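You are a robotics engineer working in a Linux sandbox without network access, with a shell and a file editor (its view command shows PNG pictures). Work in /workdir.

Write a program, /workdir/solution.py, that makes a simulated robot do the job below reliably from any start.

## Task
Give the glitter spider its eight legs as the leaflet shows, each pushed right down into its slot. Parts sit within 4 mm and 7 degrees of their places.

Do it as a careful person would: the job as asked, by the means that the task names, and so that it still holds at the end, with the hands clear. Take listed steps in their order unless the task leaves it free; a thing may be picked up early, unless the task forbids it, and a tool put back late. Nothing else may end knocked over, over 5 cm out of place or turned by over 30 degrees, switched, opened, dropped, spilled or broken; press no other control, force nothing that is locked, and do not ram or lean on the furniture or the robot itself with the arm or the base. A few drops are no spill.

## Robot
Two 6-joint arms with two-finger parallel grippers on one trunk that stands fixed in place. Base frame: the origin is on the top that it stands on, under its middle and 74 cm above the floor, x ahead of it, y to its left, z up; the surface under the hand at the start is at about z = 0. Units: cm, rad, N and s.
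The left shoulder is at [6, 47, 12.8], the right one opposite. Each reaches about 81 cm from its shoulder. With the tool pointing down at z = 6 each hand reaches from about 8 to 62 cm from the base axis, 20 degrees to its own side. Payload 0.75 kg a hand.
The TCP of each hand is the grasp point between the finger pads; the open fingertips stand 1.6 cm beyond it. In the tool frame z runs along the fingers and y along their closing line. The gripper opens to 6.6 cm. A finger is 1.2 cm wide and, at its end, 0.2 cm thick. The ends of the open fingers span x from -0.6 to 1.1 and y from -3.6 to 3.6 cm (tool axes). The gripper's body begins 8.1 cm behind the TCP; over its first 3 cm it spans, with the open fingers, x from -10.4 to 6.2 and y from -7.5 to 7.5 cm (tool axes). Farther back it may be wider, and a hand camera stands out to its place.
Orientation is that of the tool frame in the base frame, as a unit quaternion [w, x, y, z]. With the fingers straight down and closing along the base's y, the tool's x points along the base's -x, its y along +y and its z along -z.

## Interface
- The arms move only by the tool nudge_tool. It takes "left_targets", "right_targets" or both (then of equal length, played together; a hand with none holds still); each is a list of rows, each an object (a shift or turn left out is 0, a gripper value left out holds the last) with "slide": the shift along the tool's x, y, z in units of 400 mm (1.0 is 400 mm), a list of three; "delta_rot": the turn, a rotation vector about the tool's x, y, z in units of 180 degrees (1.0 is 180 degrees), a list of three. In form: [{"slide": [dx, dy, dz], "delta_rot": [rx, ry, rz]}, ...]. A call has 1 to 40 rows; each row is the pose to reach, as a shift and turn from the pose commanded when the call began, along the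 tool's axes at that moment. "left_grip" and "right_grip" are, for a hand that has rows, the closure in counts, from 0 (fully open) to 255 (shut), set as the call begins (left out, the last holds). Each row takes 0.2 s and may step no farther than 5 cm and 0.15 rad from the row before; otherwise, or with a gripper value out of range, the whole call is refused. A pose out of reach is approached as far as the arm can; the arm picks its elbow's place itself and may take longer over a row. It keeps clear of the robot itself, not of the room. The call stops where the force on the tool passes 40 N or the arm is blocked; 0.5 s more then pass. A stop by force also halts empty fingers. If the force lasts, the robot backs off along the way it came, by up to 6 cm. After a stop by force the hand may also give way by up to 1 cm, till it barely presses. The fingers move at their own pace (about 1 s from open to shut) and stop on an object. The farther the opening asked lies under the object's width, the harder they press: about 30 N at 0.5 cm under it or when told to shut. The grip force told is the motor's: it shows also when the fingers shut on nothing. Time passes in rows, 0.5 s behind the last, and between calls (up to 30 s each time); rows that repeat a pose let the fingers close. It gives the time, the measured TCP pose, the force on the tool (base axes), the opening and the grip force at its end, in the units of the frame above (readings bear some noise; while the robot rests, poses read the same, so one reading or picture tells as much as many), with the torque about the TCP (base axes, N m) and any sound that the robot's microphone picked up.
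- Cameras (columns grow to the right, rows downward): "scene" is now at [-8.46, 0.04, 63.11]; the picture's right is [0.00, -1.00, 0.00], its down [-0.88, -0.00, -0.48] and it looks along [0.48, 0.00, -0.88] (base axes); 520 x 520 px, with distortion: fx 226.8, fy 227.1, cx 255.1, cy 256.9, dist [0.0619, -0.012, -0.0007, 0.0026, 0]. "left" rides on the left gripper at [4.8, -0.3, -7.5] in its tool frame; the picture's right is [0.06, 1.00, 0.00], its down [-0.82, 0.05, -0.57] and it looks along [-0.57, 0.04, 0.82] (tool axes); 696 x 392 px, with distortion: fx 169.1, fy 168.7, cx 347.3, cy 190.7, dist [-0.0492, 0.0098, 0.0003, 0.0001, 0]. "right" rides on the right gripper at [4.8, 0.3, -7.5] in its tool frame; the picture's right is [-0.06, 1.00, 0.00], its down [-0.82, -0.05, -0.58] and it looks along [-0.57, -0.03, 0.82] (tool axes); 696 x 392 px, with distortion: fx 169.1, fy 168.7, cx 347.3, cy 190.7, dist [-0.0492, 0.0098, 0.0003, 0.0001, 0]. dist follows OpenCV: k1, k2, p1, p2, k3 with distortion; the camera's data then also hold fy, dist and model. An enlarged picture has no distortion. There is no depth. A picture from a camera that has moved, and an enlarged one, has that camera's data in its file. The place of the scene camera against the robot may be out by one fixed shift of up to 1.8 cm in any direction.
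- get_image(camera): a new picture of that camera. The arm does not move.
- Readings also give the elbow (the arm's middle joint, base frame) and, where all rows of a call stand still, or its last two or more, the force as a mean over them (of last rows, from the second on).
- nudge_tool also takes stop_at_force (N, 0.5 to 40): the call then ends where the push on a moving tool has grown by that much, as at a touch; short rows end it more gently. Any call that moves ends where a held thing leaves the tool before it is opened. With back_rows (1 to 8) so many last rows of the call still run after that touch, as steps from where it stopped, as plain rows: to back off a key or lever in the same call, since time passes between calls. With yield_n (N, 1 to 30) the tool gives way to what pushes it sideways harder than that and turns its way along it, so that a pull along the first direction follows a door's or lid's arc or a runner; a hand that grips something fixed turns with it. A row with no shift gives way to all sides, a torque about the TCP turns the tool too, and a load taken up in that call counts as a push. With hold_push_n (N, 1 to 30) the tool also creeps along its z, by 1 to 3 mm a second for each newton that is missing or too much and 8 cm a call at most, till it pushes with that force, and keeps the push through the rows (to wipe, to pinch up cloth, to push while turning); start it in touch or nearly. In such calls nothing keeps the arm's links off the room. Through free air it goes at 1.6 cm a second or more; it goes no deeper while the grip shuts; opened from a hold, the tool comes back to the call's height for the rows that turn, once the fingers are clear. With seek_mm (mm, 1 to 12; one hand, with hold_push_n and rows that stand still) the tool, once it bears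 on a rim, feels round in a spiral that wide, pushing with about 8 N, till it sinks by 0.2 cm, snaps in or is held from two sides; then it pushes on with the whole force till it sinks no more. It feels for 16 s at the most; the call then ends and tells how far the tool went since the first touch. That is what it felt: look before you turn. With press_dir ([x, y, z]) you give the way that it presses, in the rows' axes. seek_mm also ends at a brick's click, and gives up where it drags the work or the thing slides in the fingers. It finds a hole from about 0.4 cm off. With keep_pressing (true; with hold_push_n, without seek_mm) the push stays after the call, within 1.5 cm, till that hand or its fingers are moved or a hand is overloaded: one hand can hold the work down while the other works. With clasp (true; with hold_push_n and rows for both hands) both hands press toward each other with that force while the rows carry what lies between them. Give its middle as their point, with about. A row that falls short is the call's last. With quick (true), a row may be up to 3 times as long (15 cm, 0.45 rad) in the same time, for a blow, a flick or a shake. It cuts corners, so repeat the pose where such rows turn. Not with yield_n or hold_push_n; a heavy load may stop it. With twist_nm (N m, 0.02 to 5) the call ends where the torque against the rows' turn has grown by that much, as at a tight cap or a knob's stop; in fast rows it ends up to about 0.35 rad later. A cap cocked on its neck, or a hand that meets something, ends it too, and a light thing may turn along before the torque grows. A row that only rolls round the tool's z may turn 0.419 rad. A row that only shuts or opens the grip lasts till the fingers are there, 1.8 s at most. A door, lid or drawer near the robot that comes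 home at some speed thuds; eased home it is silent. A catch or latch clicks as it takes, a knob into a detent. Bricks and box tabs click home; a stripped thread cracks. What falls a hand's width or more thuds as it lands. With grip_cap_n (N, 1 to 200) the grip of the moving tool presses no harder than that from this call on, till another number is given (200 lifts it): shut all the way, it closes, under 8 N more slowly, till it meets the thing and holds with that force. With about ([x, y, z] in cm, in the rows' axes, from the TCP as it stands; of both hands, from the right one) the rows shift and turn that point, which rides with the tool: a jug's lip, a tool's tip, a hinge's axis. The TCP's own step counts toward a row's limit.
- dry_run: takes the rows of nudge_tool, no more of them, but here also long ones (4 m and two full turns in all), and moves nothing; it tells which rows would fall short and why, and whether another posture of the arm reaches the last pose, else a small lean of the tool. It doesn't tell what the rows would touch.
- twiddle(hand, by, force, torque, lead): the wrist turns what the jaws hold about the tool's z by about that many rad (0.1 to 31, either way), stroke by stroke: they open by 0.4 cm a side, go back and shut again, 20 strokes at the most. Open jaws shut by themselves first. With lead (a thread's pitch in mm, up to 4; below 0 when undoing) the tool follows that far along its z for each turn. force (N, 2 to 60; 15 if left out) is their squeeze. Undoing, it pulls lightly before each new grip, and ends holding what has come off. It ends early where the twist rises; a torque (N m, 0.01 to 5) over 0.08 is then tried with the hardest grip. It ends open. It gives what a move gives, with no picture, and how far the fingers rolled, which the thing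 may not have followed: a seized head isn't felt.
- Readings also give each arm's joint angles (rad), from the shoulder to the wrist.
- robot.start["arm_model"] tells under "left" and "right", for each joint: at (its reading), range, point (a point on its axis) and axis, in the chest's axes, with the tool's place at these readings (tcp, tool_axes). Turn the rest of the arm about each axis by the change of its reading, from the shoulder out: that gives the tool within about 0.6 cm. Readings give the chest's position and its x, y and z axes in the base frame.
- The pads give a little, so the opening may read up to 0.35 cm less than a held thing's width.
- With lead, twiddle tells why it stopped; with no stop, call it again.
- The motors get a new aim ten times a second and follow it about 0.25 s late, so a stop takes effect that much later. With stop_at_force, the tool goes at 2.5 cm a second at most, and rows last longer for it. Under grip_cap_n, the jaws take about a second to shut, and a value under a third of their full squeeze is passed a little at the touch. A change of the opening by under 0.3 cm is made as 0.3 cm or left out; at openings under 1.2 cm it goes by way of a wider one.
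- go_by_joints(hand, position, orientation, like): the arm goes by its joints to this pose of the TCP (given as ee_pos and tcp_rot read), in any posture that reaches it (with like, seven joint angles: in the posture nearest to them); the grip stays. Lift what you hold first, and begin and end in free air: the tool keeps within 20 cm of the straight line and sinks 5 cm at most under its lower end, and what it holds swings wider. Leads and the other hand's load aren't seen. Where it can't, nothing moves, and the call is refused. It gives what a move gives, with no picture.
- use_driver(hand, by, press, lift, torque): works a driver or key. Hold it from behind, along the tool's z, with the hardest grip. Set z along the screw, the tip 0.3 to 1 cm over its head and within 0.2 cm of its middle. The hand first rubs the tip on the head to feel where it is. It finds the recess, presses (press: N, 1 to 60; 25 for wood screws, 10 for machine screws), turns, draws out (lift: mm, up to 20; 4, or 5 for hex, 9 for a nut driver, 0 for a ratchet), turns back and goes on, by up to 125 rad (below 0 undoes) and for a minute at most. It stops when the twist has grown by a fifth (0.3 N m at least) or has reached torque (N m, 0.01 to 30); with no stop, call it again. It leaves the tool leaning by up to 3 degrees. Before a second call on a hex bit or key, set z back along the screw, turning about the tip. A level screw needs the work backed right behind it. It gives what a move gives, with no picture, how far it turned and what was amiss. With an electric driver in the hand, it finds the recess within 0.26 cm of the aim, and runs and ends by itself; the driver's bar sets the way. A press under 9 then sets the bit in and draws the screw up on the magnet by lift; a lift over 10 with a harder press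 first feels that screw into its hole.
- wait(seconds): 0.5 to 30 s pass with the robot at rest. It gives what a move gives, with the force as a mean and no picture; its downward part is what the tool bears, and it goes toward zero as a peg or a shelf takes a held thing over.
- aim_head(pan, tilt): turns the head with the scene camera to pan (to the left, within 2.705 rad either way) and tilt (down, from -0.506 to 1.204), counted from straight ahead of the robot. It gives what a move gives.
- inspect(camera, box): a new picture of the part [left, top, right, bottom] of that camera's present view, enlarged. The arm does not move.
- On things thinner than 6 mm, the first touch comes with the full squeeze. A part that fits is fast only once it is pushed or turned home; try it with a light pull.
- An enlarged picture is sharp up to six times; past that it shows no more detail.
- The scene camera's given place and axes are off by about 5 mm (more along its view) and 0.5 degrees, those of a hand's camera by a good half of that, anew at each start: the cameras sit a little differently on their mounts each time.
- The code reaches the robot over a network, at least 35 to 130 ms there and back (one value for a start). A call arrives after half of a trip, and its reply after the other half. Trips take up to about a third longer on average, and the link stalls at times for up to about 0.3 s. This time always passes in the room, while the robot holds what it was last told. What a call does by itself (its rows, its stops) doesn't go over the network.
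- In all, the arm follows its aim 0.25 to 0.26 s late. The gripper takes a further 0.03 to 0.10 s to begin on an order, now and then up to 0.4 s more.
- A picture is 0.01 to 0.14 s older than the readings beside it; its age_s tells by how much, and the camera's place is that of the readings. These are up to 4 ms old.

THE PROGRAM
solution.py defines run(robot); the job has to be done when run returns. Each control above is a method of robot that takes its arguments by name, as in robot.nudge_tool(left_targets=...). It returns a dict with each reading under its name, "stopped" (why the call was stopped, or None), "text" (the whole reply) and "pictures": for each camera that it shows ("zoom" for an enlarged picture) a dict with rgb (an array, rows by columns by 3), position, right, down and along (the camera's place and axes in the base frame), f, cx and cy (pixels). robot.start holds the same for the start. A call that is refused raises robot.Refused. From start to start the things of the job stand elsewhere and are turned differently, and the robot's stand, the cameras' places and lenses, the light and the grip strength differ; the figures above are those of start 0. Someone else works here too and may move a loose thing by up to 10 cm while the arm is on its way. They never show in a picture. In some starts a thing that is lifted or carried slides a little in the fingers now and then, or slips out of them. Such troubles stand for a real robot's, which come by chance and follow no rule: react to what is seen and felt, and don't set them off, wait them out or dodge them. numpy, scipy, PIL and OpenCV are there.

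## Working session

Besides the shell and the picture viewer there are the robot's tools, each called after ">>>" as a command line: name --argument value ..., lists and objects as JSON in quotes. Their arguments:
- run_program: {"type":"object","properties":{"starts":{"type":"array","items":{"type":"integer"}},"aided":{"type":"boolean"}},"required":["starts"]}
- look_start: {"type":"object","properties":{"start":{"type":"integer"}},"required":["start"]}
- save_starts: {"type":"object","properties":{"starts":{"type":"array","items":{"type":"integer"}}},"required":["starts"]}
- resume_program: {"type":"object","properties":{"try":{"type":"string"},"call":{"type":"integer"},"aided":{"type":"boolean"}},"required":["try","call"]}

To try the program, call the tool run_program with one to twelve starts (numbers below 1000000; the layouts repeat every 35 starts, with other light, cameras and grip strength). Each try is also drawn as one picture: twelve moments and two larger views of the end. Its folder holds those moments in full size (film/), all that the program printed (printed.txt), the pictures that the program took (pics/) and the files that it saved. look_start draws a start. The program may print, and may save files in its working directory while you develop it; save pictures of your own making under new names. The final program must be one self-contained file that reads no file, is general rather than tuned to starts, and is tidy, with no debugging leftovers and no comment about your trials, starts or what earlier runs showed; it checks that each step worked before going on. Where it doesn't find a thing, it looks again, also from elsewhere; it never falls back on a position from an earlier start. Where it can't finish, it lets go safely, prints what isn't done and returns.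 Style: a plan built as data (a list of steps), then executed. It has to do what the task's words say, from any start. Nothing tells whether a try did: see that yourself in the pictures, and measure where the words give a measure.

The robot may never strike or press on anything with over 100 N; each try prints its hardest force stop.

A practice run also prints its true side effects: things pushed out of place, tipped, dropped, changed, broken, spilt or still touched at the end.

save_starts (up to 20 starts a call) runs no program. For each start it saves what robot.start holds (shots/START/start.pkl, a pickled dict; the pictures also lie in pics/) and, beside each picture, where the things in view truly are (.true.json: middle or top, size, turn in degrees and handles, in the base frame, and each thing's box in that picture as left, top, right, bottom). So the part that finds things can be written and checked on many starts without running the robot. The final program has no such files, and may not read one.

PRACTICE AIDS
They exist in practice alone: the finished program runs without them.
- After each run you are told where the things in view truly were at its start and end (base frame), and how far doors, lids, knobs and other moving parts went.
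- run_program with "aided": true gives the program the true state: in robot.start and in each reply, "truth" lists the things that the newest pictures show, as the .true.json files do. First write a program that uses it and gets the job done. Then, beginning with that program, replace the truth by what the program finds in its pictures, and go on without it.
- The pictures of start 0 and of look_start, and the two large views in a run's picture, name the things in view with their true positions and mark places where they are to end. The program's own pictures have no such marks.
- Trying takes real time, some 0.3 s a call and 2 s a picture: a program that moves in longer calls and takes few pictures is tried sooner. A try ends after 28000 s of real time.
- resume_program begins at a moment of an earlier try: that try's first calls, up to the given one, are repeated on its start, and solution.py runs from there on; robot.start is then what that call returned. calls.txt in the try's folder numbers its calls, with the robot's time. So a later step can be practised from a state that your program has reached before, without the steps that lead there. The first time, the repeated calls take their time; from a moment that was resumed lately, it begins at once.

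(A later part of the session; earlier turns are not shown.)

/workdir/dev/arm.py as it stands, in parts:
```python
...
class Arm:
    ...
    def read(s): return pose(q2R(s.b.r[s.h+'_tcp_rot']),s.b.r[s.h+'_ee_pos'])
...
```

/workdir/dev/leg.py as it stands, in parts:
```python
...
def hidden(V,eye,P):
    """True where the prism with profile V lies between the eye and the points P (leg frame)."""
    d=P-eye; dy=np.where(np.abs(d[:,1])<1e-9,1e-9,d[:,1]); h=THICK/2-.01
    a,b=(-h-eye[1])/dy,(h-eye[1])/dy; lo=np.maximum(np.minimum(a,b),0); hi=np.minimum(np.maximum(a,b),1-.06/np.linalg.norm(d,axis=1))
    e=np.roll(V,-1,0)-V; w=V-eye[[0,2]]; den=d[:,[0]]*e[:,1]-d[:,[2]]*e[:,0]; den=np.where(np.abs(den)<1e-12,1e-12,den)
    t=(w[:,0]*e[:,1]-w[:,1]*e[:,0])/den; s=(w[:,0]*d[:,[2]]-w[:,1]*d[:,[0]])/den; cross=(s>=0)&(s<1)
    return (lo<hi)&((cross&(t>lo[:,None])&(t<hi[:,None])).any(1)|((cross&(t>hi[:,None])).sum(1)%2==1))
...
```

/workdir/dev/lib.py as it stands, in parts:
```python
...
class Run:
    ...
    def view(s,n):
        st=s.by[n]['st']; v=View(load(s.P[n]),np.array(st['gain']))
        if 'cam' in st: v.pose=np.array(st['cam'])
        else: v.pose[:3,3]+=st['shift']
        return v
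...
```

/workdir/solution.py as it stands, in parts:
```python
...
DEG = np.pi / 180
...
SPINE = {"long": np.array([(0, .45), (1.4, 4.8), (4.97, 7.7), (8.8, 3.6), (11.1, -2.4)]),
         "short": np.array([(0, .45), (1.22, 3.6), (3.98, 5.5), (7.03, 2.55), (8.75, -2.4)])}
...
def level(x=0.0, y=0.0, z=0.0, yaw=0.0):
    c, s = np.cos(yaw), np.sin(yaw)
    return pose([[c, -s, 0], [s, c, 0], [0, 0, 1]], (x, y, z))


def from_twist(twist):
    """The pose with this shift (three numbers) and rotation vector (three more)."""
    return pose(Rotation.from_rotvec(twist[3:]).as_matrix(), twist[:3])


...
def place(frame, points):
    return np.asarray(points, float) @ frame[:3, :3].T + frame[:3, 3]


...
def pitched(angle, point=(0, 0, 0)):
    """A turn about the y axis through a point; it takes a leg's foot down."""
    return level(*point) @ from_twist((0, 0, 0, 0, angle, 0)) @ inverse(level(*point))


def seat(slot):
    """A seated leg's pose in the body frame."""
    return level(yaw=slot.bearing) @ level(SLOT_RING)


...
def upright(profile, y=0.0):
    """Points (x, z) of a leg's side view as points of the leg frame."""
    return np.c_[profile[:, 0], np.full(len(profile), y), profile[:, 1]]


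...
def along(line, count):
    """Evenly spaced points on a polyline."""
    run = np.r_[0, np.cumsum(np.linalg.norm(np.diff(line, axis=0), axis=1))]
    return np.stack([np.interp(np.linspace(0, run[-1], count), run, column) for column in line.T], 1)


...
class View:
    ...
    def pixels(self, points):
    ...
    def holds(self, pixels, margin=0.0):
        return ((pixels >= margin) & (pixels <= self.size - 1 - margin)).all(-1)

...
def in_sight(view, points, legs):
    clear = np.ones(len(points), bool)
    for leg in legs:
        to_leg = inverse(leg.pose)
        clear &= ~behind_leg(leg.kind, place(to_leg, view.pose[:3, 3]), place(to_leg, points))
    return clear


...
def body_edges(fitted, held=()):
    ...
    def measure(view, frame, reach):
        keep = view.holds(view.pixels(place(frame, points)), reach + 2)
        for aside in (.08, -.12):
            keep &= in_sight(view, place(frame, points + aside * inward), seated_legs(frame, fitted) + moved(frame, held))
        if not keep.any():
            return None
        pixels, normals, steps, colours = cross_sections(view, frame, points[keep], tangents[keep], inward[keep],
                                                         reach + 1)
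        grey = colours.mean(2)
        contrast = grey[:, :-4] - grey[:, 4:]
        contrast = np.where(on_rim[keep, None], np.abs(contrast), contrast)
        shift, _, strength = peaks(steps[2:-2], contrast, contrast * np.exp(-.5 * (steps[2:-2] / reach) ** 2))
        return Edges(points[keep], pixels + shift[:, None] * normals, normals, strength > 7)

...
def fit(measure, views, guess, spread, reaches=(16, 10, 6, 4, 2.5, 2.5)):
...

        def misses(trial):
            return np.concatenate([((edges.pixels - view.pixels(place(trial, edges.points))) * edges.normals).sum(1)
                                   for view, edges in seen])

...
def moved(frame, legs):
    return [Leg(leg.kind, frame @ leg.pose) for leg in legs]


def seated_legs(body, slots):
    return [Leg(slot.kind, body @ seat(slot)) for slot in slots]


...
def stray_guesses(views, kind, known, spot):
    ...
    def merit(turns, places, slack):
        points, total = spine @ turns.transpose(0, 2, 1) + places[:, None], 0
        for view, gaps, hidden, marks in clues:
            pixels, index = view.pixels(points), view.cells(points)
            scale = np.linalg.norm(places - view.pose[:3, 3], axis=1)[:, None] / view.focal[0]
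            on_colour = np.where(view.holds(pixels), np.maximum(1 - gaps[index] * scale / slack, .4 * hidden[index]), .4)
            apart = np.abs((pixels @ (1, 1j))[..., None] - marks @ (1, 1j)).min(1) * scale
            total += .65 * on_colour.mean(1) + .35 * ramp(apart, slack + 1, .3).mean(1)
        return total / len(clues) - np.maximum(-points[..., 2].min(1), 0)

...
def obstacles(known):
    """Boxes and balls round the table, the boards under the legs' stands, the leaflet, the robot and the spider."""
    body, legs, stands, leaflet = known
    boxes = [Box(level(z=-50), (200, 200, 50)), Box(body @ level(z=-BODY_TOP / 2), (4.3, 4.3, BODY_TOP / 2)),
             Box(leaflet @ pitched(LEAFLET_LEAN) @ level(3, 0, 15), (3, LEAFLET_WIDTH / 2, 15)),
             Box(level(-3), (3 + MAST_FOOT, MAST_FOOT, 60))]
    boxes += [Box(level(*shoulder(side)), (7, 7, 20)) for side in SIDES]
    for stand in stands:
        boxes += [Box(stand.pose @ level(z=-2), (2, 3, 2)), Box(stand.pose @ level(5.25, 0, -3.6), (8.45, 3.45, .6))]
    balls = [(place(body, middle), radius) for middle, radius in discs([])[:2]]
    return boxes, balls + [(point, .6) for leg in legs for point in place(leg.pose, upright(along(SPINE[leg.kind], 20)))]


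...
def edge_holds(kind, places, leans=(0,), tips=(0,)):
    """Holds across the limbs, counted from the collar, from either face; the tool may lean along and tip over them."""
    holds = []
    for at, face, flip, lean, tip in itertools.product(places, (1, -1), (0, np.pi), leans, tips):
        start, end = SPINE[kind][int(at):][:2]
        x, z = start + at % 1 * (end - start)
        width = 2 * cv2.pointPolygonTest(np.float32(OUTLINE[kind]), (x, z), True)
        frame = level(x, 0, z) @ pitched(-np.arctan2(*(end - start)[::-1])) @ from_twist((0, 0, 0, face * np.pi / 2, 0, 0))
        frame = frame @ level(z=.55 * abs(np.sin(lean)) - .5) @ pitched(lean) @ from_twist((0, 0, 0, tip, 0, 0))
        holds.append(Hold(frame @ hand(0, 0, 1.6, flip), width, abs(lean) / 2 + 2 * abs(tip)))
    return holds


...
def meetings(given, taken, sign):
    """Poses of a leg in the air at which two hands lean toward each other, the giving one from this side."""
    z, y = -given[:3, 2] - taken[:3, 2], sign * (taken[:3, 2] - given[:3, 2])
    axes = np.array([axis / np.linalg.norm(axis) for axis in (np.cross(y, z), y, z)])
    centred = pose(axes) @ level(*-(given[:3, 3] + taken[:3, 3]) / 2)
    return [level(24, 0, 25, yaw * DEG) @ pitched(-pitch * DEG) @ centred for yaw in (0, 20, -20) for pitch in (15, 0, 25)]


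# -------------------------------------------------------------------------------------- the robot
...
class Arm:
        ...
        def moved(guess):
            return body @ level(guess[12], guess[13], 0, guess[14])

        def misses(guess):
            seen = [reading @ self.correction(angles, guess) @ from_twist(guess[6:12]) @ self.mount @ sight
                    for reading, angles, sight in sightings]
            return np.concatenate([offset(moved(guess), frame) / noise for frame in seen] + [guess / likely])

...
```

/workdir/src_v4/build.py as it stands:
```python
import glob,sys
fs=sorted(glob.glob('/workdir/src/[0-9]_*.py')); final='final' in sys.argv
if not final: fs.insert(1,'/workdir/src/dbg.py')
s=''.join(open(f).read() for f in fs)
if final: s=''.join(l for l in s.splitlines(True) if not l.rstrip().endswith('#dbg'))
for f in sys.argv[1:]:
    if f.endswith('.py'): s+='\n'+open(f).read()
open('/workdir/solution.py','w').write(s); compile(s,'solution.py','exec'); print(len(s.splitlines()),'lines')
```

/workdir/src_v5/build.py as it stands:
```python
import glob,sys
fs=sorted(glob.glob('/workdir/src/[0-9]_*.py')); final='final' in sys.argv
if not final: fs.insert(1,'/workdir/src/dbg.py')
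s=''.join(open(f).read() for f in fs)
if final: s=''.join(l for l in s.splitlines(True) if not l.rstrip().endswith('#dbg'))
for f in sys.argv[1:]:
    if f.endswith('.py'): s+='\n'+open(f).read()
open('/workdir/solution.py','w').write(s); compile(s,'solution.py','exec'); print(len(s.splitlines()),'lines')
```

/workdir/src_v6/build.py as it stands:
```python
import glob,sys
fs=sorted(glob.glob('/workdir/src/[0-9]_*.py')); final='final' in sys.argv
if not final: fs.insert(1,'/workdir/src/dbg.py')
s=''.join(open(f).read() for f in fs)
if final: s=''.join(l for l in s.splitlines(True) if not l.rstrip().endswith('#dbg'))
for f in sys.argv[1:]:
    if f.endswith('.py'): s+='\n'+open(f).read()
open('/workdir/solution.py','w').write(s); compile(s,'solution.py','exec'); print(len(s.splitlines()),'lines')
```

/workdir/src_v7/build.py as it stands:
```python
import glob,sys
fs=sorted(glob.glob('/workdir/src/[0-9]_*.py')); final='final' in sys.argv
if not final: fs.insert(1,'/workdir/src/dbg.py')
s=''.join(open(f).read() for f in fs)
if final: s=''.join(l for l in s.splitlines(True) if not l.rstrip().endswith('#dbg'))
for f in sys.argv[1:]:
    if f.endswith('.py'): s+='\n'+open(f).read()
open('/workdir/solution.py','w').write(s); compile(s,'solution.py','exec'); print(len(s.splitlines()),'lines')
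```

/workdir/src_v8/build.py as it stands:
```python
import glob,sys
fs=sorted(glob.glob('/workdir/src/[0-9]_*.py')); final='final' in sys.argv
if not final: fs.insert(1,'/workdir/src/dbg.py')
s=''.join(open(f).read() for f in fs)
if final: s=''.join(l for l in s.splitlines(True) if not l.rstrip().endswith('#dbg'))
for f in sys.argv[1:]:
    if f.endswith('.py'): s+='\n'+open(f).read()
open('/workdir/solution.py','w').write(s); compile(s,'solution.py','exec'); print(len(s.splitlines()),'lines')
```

```bash
cd /workdir; python3 - <<'E'
import glob
def rep(a,b):
    n=0
    for p in glob.glob('src/[0-9]_*.py'):
        s=open(p).read()
        if a in s: n+=s.count(a); open(p,'w').write(s.replace(a,b))
    assert n==1,(n,a)
rep('''        for aside in (.08, -.12):
            keep &= in_sight(view, place(frame, points + aside * inward), seated_legs(frame, fitted) + moved(frame, held))
''','''        legs = seated_legs(frame, fitted) + moved(frame, held)
        for aside in (.08, -.12):
            keep &= in_sight(view, place(frame, points + aside * inward), legs)
''')
rep('''            on_colour = np.where(view.holds(pixels), np.maximum(1 - gaps[index] * scale / slack, .4 * hidden[index]), .4)
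''','''            on_colour = np.maximum(1 - gaps[index] * scale / slack, .4 * hidden[index])
            on_colour[~view.holds(pixels)] = .4
''')
rep('''    return boxes, balls + [(point, .6) for leg in legs for point in place(leg.pose, upright(along(SPINE[leg.kind], 20)))]
''','''    balls += [(point, .6) for leg in legs for point in place(leg.pose, upright(along(SPINE[leg.kind], 20)))]
    return boxes, balls
''')
rep('''        frame = level(x, 0, z) @ pitched(-np.arctan2(*(end - start)[::-1])) @ from_twist((0, 0, 0, face * np.pi / 2, 0, 0))
        frame = frame @ level(z=.55 * abs(np.sin(lean)) - .5) @ pitched(lean) @ from_twist((0, 0, 0, tip, 0, 0))
''','''        frame = level(x, 0, z) @ pitched(-np.arctan2(*(end - start)[::-1])) @ rolled(face * np.pi / 2)
        frame = frame @ level(z=.55 * abs(np.sin(lean)) - .5) @ pitched(lean) @ rolled(tip)
''')
rep('''def seat(slot):
''','''def rolled(angle):
    return from_twist((0, 0, 0, angle, 0, 0))


def seat(slot):
''')
rep('''    return [level(24, 0, 25, yaw * DEG) @ pitched(-pitch * DEG) @ centred for yaw in (0, 20, -20) for pitch in (15, 0, 25)]
''','''    return [level(24, 0, 25, yaw * DEG) @ pitched(-pitch * DEG) @ centred
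            for yaw in (0, 20, -20) for pitch in (15, 0, 25)]
''')
rep('''        def misses(trial):
            return np.concatenate([((edges.pixels - view.pixels(place(trial, edges.points))) * edges.normals).sum(1)''','''        def misses(guessed):
            return np.concatenate([((edges.pixels - view.pixels(place(guessed, edges.points))) * edges.normals).sum(1)''')
E
python3 src/build.py final; awk 'length>120' solution.py; cat dev/h0.py | head -30; cd dev; timeout 500 python3 h0.py 024 2>&1 | tail -8 | cut -c1-170
```

```text
1710 lines
from lib import *
import re,lib
C={'long':(5.29,0,2.82),'short':(4.1,0,1.7)}
def events(run):
    out=[]
    for d in sorted(glob.glob(f'/workdir/runs/{run}_*'),key=lambda d:int(re.search(r'start(\d+)',d)[1])):
        kind=None; spots=None
        for l in open(d+'/dbg.txt'):
            m=re.search(r"kind='(\w+)'",l); kind=m[1] if m else kind
            m=re.match(r'\[(\d+)\] spots \[(.*?)\]',l)
            if m: spots=list(np.array(m[2].split(),float).reshape(-1,2))
            m=re.match(r'\[(\d+)\] located',l)
            if m and not (out and out[-1][:2]==(d,int(m[1]))): out.append((d,int(m[1]),kind,np.r_[spots.pop(0),2.5]))
    return out
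RS={}
def event(e):
    d,n,kind,spot=e; R=RS.setdefault(d,None) or Run(d); RS[d]=R
    ns=[k for k in sorted(R.P) if k<=n][-4:]; views=[R.view(k) for k in ns]; st=R.state(n)
    scene=[k for k in sorted(R.P) if k<ns[0] and R.by[k]['args'].get('camera')=='scene' and R.by[k]['name']=='inspect'][-3:]
    th=list({tuple(t['centre']):t for k in scene+ns for t in R.truth(k) or [] if 'leg' in t['name']}.values())
    s=int(d.split('start')[-1]); stands=truth(s)[1]; legs=[]; strays=[]
    seated=seated_legs(st['body'],st['fitted'])
    for t in th:
        k=t['name'].split()[0]; c=np.array(t['centre'])
        if any(l.kind==k and np.linalg.norm(place(l.pose,C[k])-c)<1.8 for l in seated) and t.get('tilt',0)<5: continue
        if any(l.kind==k and np.linalg.norm(place(l.pose,C[k])[:2]-c[:2])<2 and abs(place(l.pose,C[k])[2]-c[2])<.15 for l in stands): legs.append(Leg(k,level(*c,t['yaw']*DEG)@level(*-np.array(C[k]))))
        elif k==kind and np.linalg.norm(c[:2]-spot[:2])<13: strays.append(t)
    return views,kind,spot,Known(st['body'],legs+seated,stands,None),(strays[0] if strays else None)
if __name__=='__main__':
    E=events(sys.argv[1]); ims=[]
0 none 16 0.24 | 1 none 17 0.16 | 2 none 17 0.22 | 3 none 29 0.16 | 4 none 0 0.00 | 5 ok 160 0.75 | 6 none 21 0.17 | 7 none 40 0.30 | 8 none 50 0.25 | 9 none 38 0.30 | 10
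```

```bash
cd /workdir/dev; timeout 550 python3 h0.py 024 2>&1 | tr '|' '\n' | awk '{h[$2]++} END{for(k in h) print k,h[k]}'; cd ..; rm -rf src_v8; cp -r src src_v8; cp solution.py final_v8.py
```

```text
 1
none 41
ok 28
```

>>> run_program --starts '[105,106,107,108,109,110,111,112,113,114,115,116]'

```text
start 105: the program ran to its end; ended at 712 s after 526 calls; force stops 0; side effects: none; picture: runs/031_start105/film.png
truly, at the start (base frame, cm): spider body middle [22.3, -2.4, 3.4], turned -117.0 degrees; long spider leg middle [20.2, -28.4, 7.0], turned -79.0 degrees; short spider leg middle [25.8, -26.0, 5.9], turned -79.0 degrees; long spider leg middle [31.9, -26.0, 7.0], turned -79.0 degrees; short spider leg middle [37.6, -23.7, 5.9], turned -79.0 degrees; short spider leg middle [20.9, 29.9, 5.9], turned 91.0 degrees; short spider leg middle [26.9, 30.0, 5.9], turned 91.0 degrees; long spider leg middle [32.9, 31.3, 7.0], turned 91.0 degrees; long spider leg middle [38.9, 31.3, 7.0], turned 91.0 degrees; spider fittings board middle [28.9, -26.6, 2.1], turned -79.0 degrees; spider parts board middle [29.8, 31.1, 2.1], turned -89.0 degrees; spider leaflet middle [56.5, -3.6, 13.3], turned -93.0 degrees
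truly, at the end (base frame, cm): spider body middle [22.8, 0.7, 3.4], turned -145.0 degrees; long spider leg middle [13.5, 4.6, 5.8], turned 164.0 degrees; short spider leg middle [17.2, -3.2, 4.7], turned -128.0 degrees; long spider leg middle [29.6, 0.2, 5.8], turned -16.0 degrees; short spider leg middle [14.8, 0.2, 4.7], turned -162.0 degrees; short spider leg middle [28.4, 4.6, 4.7], turned 17.0 degrees; short spider leg middle [26.0, 8.0, 4.7], turned 51.0 degrees; long spider leg middle [20.8, -5.8, 5.8], turned -96.0 degrees; long spider leg middle [22.2, 10.7, 5.8], turned 86.0 degrees; spider parts board middle [29.8, 31.1, 2.1], turned -89.0 degrees; spider fittings board middle [28.9, -26.6, 2.1], turned -79.0 degrees
All eight legs are in.

start 106: the program ran to its end; ended at 747 s after 532 calls; force stops 0; side effects: none; picture: runs/031_start106/film.png
truly, at the start (base frame, cm): spider body middle [38.9, 3.3, 3.4], turned -159.0 degrees; long spider leg middle [24.9, -21.7, 7.0], turned -111.0 degrees; short spider leg middle [31.0, -22.6, 5.9], turned -111.0 degrees; long spider leg middle [36.2, -25.9, 7.0], turned -111.0 degrees; short spider leg middle [42.2, -26.9, 5.9], turned -111.0 degrees; short spider leg middle [23.4, 29.9, 5.9], turned 95.0 degrees; short spider leg middle [29.4, 30.4, 5.9], turned 95.0 degrees; long spider leg middle [35.3, 32.1, 7.0], turned 95.0 degrees; long spider leg middle [41.2, 32.6, 7.0], turned 95.0 degrees; spider fittings board middle [33.3, -24.8, 2.1], turned -111.0 degrees; spider parts board middle [32.2, 31.7, 2.1], turned -85.0 degrees; spider leaflet middle [60.1, 4.9, 13.3], turned -88.0 degrees
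truly, at the end (base frame, cm): spider body middle [22.9, 0.5, 3.4], turned -143.0 degrees; long spider leg middle [13.5, 4.0, 5.8], turned 167.0 degrees; short spider leg middle [14.9, -0.2, 4.7], turned -161.0 degrees; long spider leg middle [29.8, 0.4, 5.8], turned -12.0 degrees; short spider leg middle [17.4, -3.6, 4.7], turned -126.0 degrees; short spider leg middle [28.3, 4.6, 4.7], turned 20.0 degrees; short spider leg middle [25.8, 7.9, 4.7], turned 53.0 degrees; long spider leg middle [21.2, -6.1, 5.8], turned -93.0 degrees; long spider leg middle [22.1, 10.5, 5.8], turned 87.0 degrees; spider parts board middle [32.1, 31.8, 2.1], turned -86.0 degrees; spider fittings board middle [33.3, -24.8, 2.1], turned -111.0 degrees
All eight legs are in.

start 107: the program ran to its end; ended at 720 s after 533 calls; force stops 0; side effects: none; picture: runs/031_start107/film.png
truly, at the start (base frame, cm): spider body middle [30.9, -1.7, 3.4], turned -7.0 degrees; long spider leg middle [23.9, -27.3, 7.0], turned -103.0 degrees; short spider leg middle [30.0, -27.5, 5.9], turned -103.0 degrees; long spider leg middle [35.6, -30.0, 7.0], turned -103.0 degrees; short spider leg middle [41.7, -30.2, 5.9], turned -103.0 degrees; short spider leg middle [24.7, 25.1, 5.9], turned 92.0 degrees; short spider leg middle [30.7, 25.3, 5.9], turned 92.0 degrees; long spider leg middle [36.6, 26.7, 7.0], turned 92.0 degrees; long spider leg middle [42.6, 26.9, 7.0], turned 92.0 degrees; spider parts board middle [33.6, 26.5, 2.1], turned -88.0 degrees; spider fittings board middle [32.6, -29.3, 2.1], turned -103.0 degrees; spider leaflet middle [60.7, -4.4, 13.3], turned -86.0 degrees
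truly, at the end (base frame, cm): spider body middle [21.9, 1.4, 3.4], turned -9.0 degrees; long spider leg middle [17.4, 6.5, 5.8], turned 120.0 degrees; short spider leg middle [28.0, -3.8, 4.7], turned -26.0 degrees; long spider leg middle [25.8, -7.9, 5.8], turned -59.0 degrees; short spider leg middle [14.5, -1.6, 4.7], turned -173.0 degrees; short spider leg middle [15.2, 2.5, 4.7], turned 154.0 degrees; short spider leg middle [28.6, 0.3, 4.7], turned 9.0 degrees; long spider leg middle [27.9, 4.7, 5.8], turned 40.0 degrees; long spider leg middle [15.3, -6.1, 5.8], turned -140.0 degrees; spider fittings board middle [32.3, -29.4, 2.1], turned -103.0 degrees; spider parts board middle [33.6, 26.5, 2.1], turned -88.0 degrees
All eight legs are in.

start 108: the program ran to its end; ended at 666 s after 505 calls; force stops 0; side effects: none; picture: runs/031_start108/film.png
truly, at the start (base frame, cm): spider body middle [27.6, -9.0, 3.4], turned 47.0 degrees; long spider leg middle [20.3, -35.4, 7.0], turned -79.0 degrees; short spider leg middle [26.0, -33.1, 5.9], turned -79.0 degrees; long spider leg middle [32.1, -33.1, 7.0], turned -79.0 degrees; short spider leg middle [37.8, -30.8, 5.9], turned -79.0 degrees; short spider leg middle [20.7, 17.9, 5.9], turned 94.0 degrees; short spider leg middle [26.7, 18.3, 5.9], turned 94.0 degrees; long spider leg middle [32.6, 20.0, 7.0], turned 94.0 degrees; long spider leg middle [38.6, 20.4, 7.0], turned 94.0 degrees; spider parts board middle [29.5, 19.6, 2.1], turned -86.0 degrees; spider fittings board middle [29.1, -33.7, 2.1], turned -79.0 degrees; spider leaflet middle [55.5, -6.4, 13.3], turned -92.0 degrees
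truly, at the end (base frame, cm): spider body middle [19.0, -3.2, 3.4], turned 70.0 degrees; long spider leg middle [25.1, -11.2, 5.8], turned -60.0 degrees; short spider leg middle [16.6, -9.6, 4.7], turned -128.0 degrees; long spider leg middle [16.9, 3.3, 5.8], turned 119.0 degrees; short spider leg middle [20.6, -11.1, 4.7], turned -93.0 degrees; short spider leg middle [25.3, 1.7, 4.7], turned 52.0 degrees; short spider leg middle [21.4, 3.2, 4.7], turned 86.0 degrees; long spider leg middle [13.1, -6.7, 5.8], turned -161.0 degrees; long spider leg middle [28.8, -1.1, 5.8], turned 20.0 degrees; spider fittings board middle [29.1, -33.7, 2.1], turned -79.0 degrees; spider parts board middle [29.5, 19.6, 2.1], turned -85.0 degrees
All eight legs are in.

start 109: the program ran to its end; ended at 729 s after 521 calls; force stops 0; side effects: none; picture: runs/031_start109/film.png
truly, at the start (base frame, cm): spider body middle [24.8, -3.0, 3.4], turned -64.0 degrees; long spider leg middle [22.3, -25.5, 7.0], turned -97.0 degrees; short spider leg middle [28.4, -25.0, 5.9], turned -97.0 degrees; long spider leg middle [34.3, -26.9, 7.0], turned -97.0 degrees; short spider leg middle [40.4, -26.5, 5.9], turned -97.0 degrees; short spider leg middle [18.6, 29.6, 5.9], turned 86.0 degrees; short spider leg middle [24.6, 29.2, 5.9], turned 86.0 degrees; long spider leg middle [30.7, 30.0, 7.0], turned 86.0 degrees; long spider leg middle [36.7, 29.6, 7.0], turned 86.0 degrees; spider fittings board middle [31.2, -26.5, 2.1], turned -97.0 degrees; spider parts board middle [27.6, 30.0, 2.1], turned -94.0 degrees; spider leaflet middle [54.6, 7.7, 13.3], turned -91.0 degrees
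truly, at the end (base frame, cm): spider body middle [23.0, 1.8, 3.4], turned -13.0 degrees; long spider leg middle [18.8, 7.2, 5.8], turned 117.0 degrees; short spider leg middle [28.7, -3.8, 4.7], turned -29.0 degrees; long spider leg middle [26.3, -7.7, 5.8], turned -62.0 degrees; short spider leg middle [15.4, -0.7, 4.7], turned -176.0 degrees; short spider leg middle [29.6, 0.2, 4.7], turned 4.0 degrees; short spider leg middle [16.4, 3.3, 4.7], turned 150.0 degrees; long spider leg middle [15.9, -5.3, 5.8], turned -143.0 degrees; long spider leg middle [29.2, 4.7, 5.8], turned 36.0 degrees; spider parts board middle [27.6, 30.0, 2.1], turned -94.0 degrees; spider fittings board middle [31.3, -26.5, 2.1], turned -97.0 degrees; spider leaflet middle [54.6, 7.7, 13.3], turned -91.0 degrees
All eight legs are in.

start 110: the program ran to its end; ended at 698 s after 526 calls; force stops 0; side effects: none; picture: runs/031_start110/film.png
truly, at the start (base frame, cm): spider body middle [32.1, -7.5, 3.4], turned 76.0 degrees; long spider leg middle [26.4, -35.8, 7.0], turned -74.0 degrees; short spider leg middle [31.9, -33.0, 5.9], turned -74.0 degrees; long spider leg middle [38.0, -32.6, 7.0], turned -74.0 degrees; short spider leg middle [43.4, -29.8, 5.9], turned -74.0 degrees; short spider leg middle [24.1, 23.1, 5.9], turned 99.0 degrees; short spider leg middle [30.0, 24.1, 5.9], turned 99.0 degrees; long spider leg middle [35.7, 26.2, 7.0], turned 99.0 degrees; long spider leg middle [41.7, 27.2, 7.0], turned 99.0 degrees; spider fittings board middle [35.0, -33.4, 2.1], turned -74.0 degrees; spider parts board middle [32.7, 25.6, 2.1], turned -81.0 degrees; spider leaflet middle [62.1, -4.3, 13.3], turned -88.0 degrees
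truly, at the end (base frame, cm): spider body middle [21.7, -1.9, 3.4], turned 69.0 degrees; long spider leg middle [27.8, -9.9, 5.8], turned -60.0 degrees; short spider leg middle [23.3, -9.8, 4.7], turned -93.0 degrees; long spider leg middle [19.7, 4.6, 5.8], turned 119.0 degrees; short spider leg middle [19.3, -8.3, 4.7], turned -128.0 degrees; short spider leg middle [28.1, 3.0, 4.7], turned 52.0 degrees; short spider leg middle [24.2, 4.5, 4.7], turned 86.0 degrees; long spider leg middle [15.9, -5.5, 5.8], turned -160.0 degrees; long spider leg middle [31.5, 0.1, 5.8], turned 19.0 degrees; spider fittings board middle [35.0, -33.4, 2.1], turned -74.0 degrees; spider parts board middle [32.7, 25.6, 2.1], turned -81.0 degrees
All eight legs are in.

start 111: the program ran to its end; ended at 853 s after 603 calls; force stops 0; side effects: none; picture: runs/031_start111/film.png
truly, at the start (base frame, cm): spider body middle [21.9, 2.9, 3.4], turned 103.0 degrees; long spider leg middle [21.0, -26.0, 7.0], turned -82.0 degrees; short spider leg middle [26.8, -24.0, 5.9], turned -82.0 degrees; long spider leg middle [32.9, -24.3, 7.0], turned -82.0 degrees; short spider leg middle [38.7, -22.2, 5.9], turned -82.0 degrees; short spider leg middle [21.0, 27.3, 5.9], turned 92.0 degrees; short spider leg middle [27.0, 27.5, 5.9], turned 92.0 degrees; long spider leg middle [33.0, 28.9, 7.0], turned 92.0 degrees; long spider leg middle [39.0, 29.1, 7.0], turned 92.0 degrees; spider parts board middle [29.9, 28.6, 2.1], turned -88.0 degrees; spider fittings board middle [29.9, -24.7, 2.1], turned -82.0 degrees; spider leaflet middle [55.7, 3.5, 13.3], turned -91.0 degrees
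truly, at the end (base frame, cm): spider body middle [21.8, 2.4, 3.4], turned 111.0 degrees; long spider leg middle [16.0, 6.0, 5.8], turned 160.0 degrees; short spider leg middle [24.3, -4.0, 4.7], turned -86.0 degrees; long spider leg middle [31.7, 0.4, 5.8], turned -19.0 degrees; short spider leg middle [28.1, -2.5, 4.7], turned -52.0 degrees; short spider leg middle [23.3, 10.2, 4.7], turned 94.0 degrees; short spider leg middle [19.5, 8.8, 4.7], turned 128.0 degrees; long spider leg middle [19.8, -4.2, 5.8], turned -119.0 degrees; long spider leg middle [27.9, 10.4, 5.8], turned 60.0 degrees; spider parts board middle [29.9, 28.7, 2.1], turned -88.0 degrees; spider fittings board middle [29.7, -24.8, 2.1], turned -82.0 degrees
Setback: the left arm was stopped: stopped in row 5 (left hand): the held thing left the tool; the commanded pose is now the measured one
All eight legs are in.

start 112: the program ran to its end; ended at 757 s after 535 calls; force stops 0; side effects: none; picture: runs/031_start112/film.png
truly, at the start (base frame, cm): spider body middle [40.7, -10.7, 3.4], turned 179.0 degrees; long spider leg middle [26.2, -35.3, 7.0], turned -99.0 degrees; short spider leg middle [32.3, -35.1, 5.9], turned -99.0 degrees; long spider leg middle [38.1, -37.1, 7.0], turned -99.0 degrees; short spider leg middle [44.2, -36.9, 5.9], turned -99.0 degrees; short spider leg middle [25.6, 23.1, 5.9], turned 62.0 degrees; short spider leg middle [30.9, 20.3, 5.9], turned 62.0 degrees; long spider leg middle [36.8, 18.6, 7.0], turned 62.0 degrees; long spider leg middle [42.1, 15.8, 7.0], turned 62.0 degrees; spider parts board middle [34.0, 19.8, 2.1], turned -118.0 degrees; spider fittings board middle [35.1, -36.6, 2.1], turned -99.0 degrees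; spider leaflet middle [62.4, -10.7, 13.3], turned -90.0 degrees
truly, at the end (base frame, cm): spider body middle [20.4, -3.1, 3.4], turned 152.0 degrees; long spider leg middle [23.2, -9.4, 5.8], turned -78.0 degrees; short spider leg middle [26.5, -6.3, 4.7], turned -45.0 degrees; long spider leg middle [19.8, 6.9, 5.8], turned 101.0 degrees; short spider leg middle [28.4, -2.6, 4.7], turned -11.0 degrees; short spider leg middle [14.4, 0.1, 4.7], turned 169.0 degrees; short spider leg middle [16.4, 3.8, 4.7], turned 135.0 degrees; long spider leg middle [13.8, -4.4, 5.8], turned -157.0 degrees; long spider leg middle [29.2, 1.8, 5.8], turned 21.0 degrees; spider fittings board middle [35.1, -36.7, 2.1], turned -99.0 degrees; spider parts board middle [34.0, 19.9, 2.1], turned -118.0 degrees
All eight legs are in.

start 113: the program ran to its end; ended at 731 s after 534 calls; force stops 0; side effects: none; picture: runs/031_start113/film.png
truly, at the start (base frame, cm): spider body middle [34.3, 4.7, 3.4], turned 156.0 degrees; long spider leg middle [20.5, -24.2, 7.0], turned -97.0 degrees; short spider leg middle [26.6, -23.7, 5.9], turned -97.0 degrees; long spider leg middle [32.4, -25.6, 7.0], turned -97.0 degrees; short spider leg middle [38.5, -25.1, 5.9], turned -97.0 degrees; short spider leg middle [19.9, 26.4, 5.9], turned 102.0 degrees; short spider leg middle [25.7, 27.6, 5.9], turned 102.0 degrees; long spider leg middle [31.3, 30.1, 7.0], turned 102.0 degrees; long spider leg middle [37.2, 31.4, 7.0], turned 102.0 degrees; spider parts board middle [28.4, 29.3, 2.1], turned -78.0 degrees; spider fittings board middle [29.4, -25.2, 2.1], turned -97.0 degrees; spider leaflet middle [56.0, 6.6, 13.3], turned -93.0 degrees
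truly, at the end (base frame, cm): spider body middle [22.0, -1.6, 3.4], turned -173.0 degrees; long spider leg middle [27.9, -5.1, 5.8], turned -42.0 degrees; short spider leg middle [15.2, -2.4, 4.7], turned -155.0 degrees; long spider leg middle [15.6, 6.2, 5.8], turned 137.0 degrees; short spider leg middle [28.7, -0.7, 4.7], turned -10.0 degrees; short spider leg middle [28.2, 3.5, 4.7], turned 24.0 degrees; short spider leg middle [14.7, 1.7, 4.7], turned 171.0 degrees; long spider leg middle [17.2, -6.5, 5.8], turned -123.0 degrees; long spider leg middle [26.2, 7.5, 5.8], turned 57.0 degrees; spider parts board middle [28.4, 29.4, 2.1], turned -78.0 degrees; spider fittings board middle [29.4, -25.4, 2.1], turned -96.0 degrees
All eight legs are in.

start 114: the program ran to its end; ended at 779 s after 552 calls; force stops 0; side effects: none; picture: runs/031_start114/film.png
truly, at the start (base frame, cm): spider body middle [13.2, -2.0, 3.4], turned -14.0 degrees; long spider leg middle [15.2, -25.2, 7.0], turned -95.0 degrees; short spider leg middle [21.3, -24.5, 5.9], turned -95.0 degrees; long spider leg middle [27.2, -26.3, 7.0], turned -95.0 degrees; short spider leg middle [33.3, -25.7, 5.9], turned -95.0 degrees; short spider leg middle [15.7, 22.9, 5.9], turned 113.0 degrees; short spider leg middle [21.3, 25.3, 5.9], turned 113.0 degrees; long spider leg middle [26.3, 28.7, 7.0], turned 113.0 degrees; long spider leg middle [31.8, 31.1, 7.0], turned 113.0 degrees; spider leaflet middle [51.0, -4.6, 13.3], turned -93.0 degrees; spider fittings board middle [24.1, -26.0, 2.1], turned -95.0 degrees; spider parts board middle [23.6, 27.4, 2.1], turned -67.0 degrees
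truly, at the end (base frame, cm): spider body middle [22.7, 1.7, 3.4], turned -5.0 degrees; long spider leg middle [27.3, -7.2, 5.8], turned -55.0 degrees; short spider leg middle [29.1, -3.1, 4.7], turned -21.0 degrees; long spider leg middle [17.8, 6.4, 5.8], turned 125.0 degrees; short spider leg middle [29.5, 1.0, 4.7], turned 12.0 degrees; short spider leg middle [15.9, 2.3, 4.7], turned 158.0 degrees; short spider leg middle [15.6, -1.9, 4.7], turned -168.0 degrees; long spider leg middle [28.5, 5.4, 5.8], turned 44.0 degrees; long spider leg middle [16.7, -6.3, 5.8], turned -135.0 degrees; spider fittings board middle [24.1, -26.0, 2.1], turned -95.0 degrees; spider parts board middle [23.6, 27.5, 2.1], turned -67.0 degrees; spider leaflet middle [51.0, -4.6, 13.3], turned -93.0 degrees
All eight legs are in.

start 115: the program ran to its end; ended at 737 s after 547 calls; force stops 0; side effects: none; picture: runs/031_start115/film.png
truly, at the start (base frame, cm): spider body middle [30.4, -6.3, 3.4], turned 95.0 degrees; long spider leg middle [20.7, -36.4, 7.0], turned -75.0 degrees; short spider leg middle [26.1, -33.7, 5.9], turned -75.0 degrees; long spider leg middle [32.3, -33.3, 7.0], turned -75.0 degrees; short spider leg middle [37.8, -30.6, 5.9], turned -75.0 degrees; short spider leg middle [21.2, 30.2, 5.9], turned 75.0 degrees; short spider leg middle [27.0, 28.7, 5.9], turned 75.0 degrees; long spider leg middle [33.1, 28.2, 7.0], turned 75.0 degrees; long spider leg middle [38.8, 26.7, 7.0], turned 75.0 degrees; spider parts board middle [30.1, 28.9, 2.1], turned -105.0 degrees; spider fittings board middle [29.3, -34.0, 2.1], turned -75.0 degrees; spider leaflet middle [55.7, -5.6, 13.3], turned -89.0 degrees
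truly, at the end (base frame, cm): spider body middle [20.8, -3.6, 3.4], turned 150.0 degrees; long spider leg middle [20.5, 6.4, 5.8], turned 99.0 degrees; short spider leg middle [28.8, -3.4, 4.7], turned -13.0 degrees; long spider leg middle [23.3, -10.0, 5.8], turned -79.0 degrees; short spider leg middle [26.7, -7.0, 4.7], turned -47.0 degrees; short spider leg middle [14.9, -0.1, 4.7], turned 167.0 degrees; short spider leg middle [17.0, 3.5, 4.7], turned 133.0 degrees; long spider leg middle [14.0, -4.6, 5.8], turned -160.0 degrees; long spider leg middle [29.7, 1.0, 5.8], turned 20.0 degrees; spider fittings board middle [29.2, -34.1, 2.1], turned -75.0 degrees; spider parts board middle [30.1, 28.9, 2.1], turned -105.0 degrees
All eight legs are in.

start 116: the program ran to its end; ended at 718 s after 522 calls; force stops 0; side effects: none; picture: runs/031_start116/film.png
truly, at the start (base frame, cm): spider body middle [22.6, 1.3, 3.4], turned -58.0 degrees; long spider leg middle [19.2, -23.6, 7.0], turned -106.0 degrees; short spider leg middle [25.3, -24.2, 5.9], turned -106.0 degrees; long spider leg middle [30.7, -27.0, 7.0], turned -106.0 degrees; short spider leg middle [36.8, -27.6, 5.9], turned -106.0 degrees; short spider leg middle [20.4, 28.1, 5.9], turned 96.0 degrees; short spider leg middle [26.3, 28.7, 5.9], turned 96.0 degrees; long spider leg middle [32.2, 30.6, 7.0], turned 96.0 degrees; long spider leg middle [38.1, 31.2, 7.0], turned 96.0 degrees; spider parts board middle [29.1, 30.1, 2.1], turned -84.0 degrees; spider fittings board middle [27.8, -26.1, 2.1], turned -106.0 degrees; spider leaflet middle [55.9, -1.6, 13.3], turned -94.0 degrees
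truly, at the end (base frame, cm): spider body middle [23.7, 2.2, 3.4], turned -15.0 degrees; long spider leg middle [19.7, 7.7, 5.8], turned 115.0 degrees; short spider leg middle [29.2, -3.6, 4.7], turned -31.0 degrees; long spider leg middle [26.7, -7.3, 5.8], turned -65.0 degrees; short spider leg middle [16.0, -0.1, 4.7], turned -177.0 degrees; short spider leg middle [17.1, 3.9, 4.7], turned 149.0 degrees; short spider leg middle [30.3, 0.4, 4.7], turned 2.0 degrees; long spider leg middle [30.0, 4.9, 5.8], turned 35.0 degrees; long spider leg middle [16.4, -4.6, 5.8], turned -145.0 degrees; spider parts board middle [29.2, 30.1, 2.1], turned -84.0 degrees; spider fittings board middle [27.8, -26.1, 2.1], turned -106.0 degrees
All eight legs are in.
```

View /workdir/runs/031_start111/film.png

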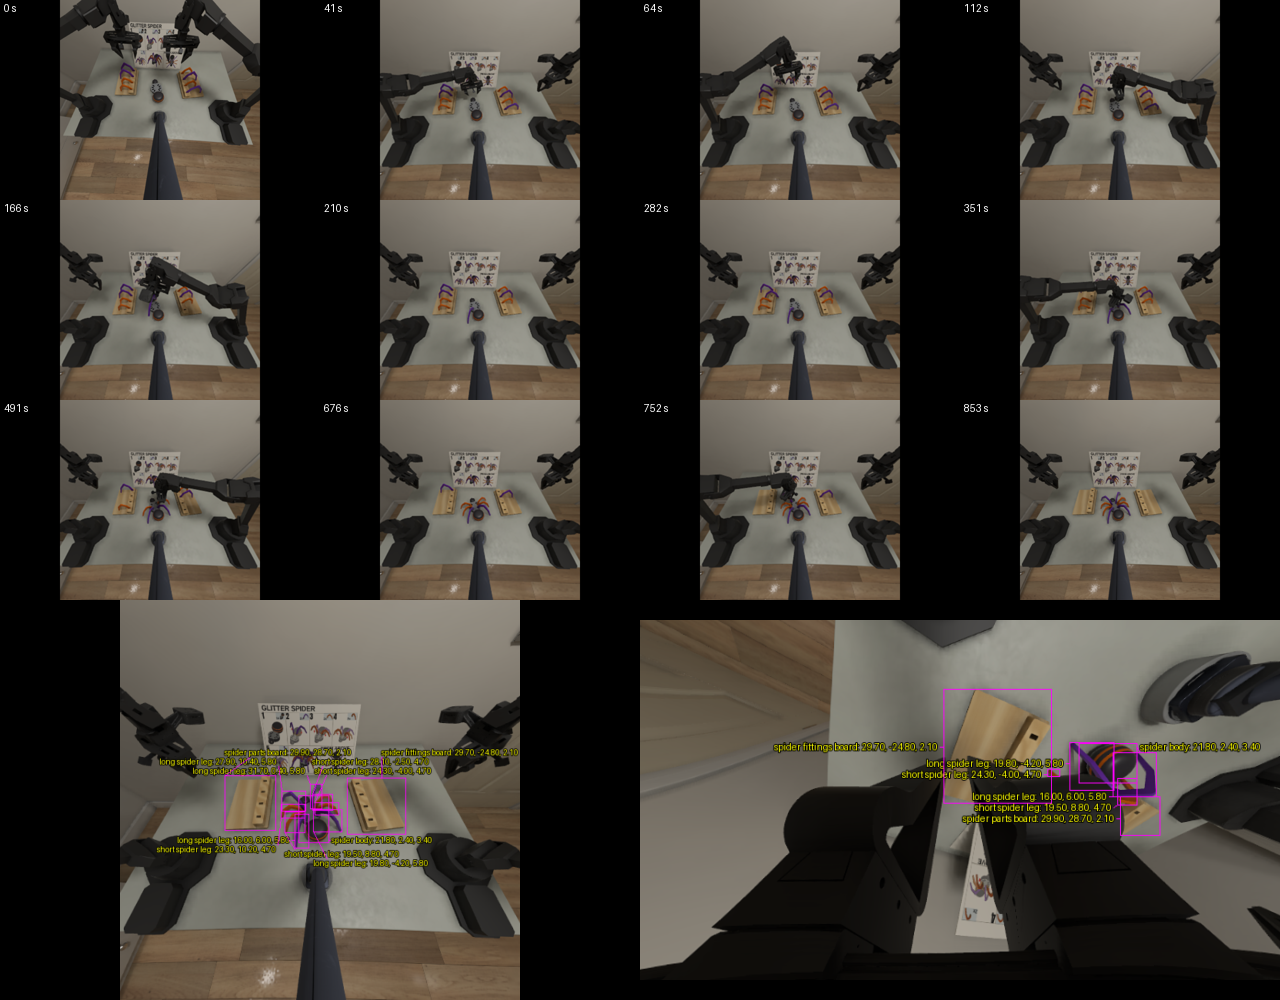

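```bash
cd /workdir; ls runs/031_start111 runs/031_start111/film | head -30
```

```text
runs/031_start111:
calls.txt
film
film.png
pics
printed.txt
solution.py

runs/031_start111/film:
00_0s.png
01_41s.png
02_64s.png
03_112s.png
04_166s.png
05_210s.png
06_282s.png
07_351s.png
08_491s.png
09_676s.png
10_752s.png
11_853s.png
```

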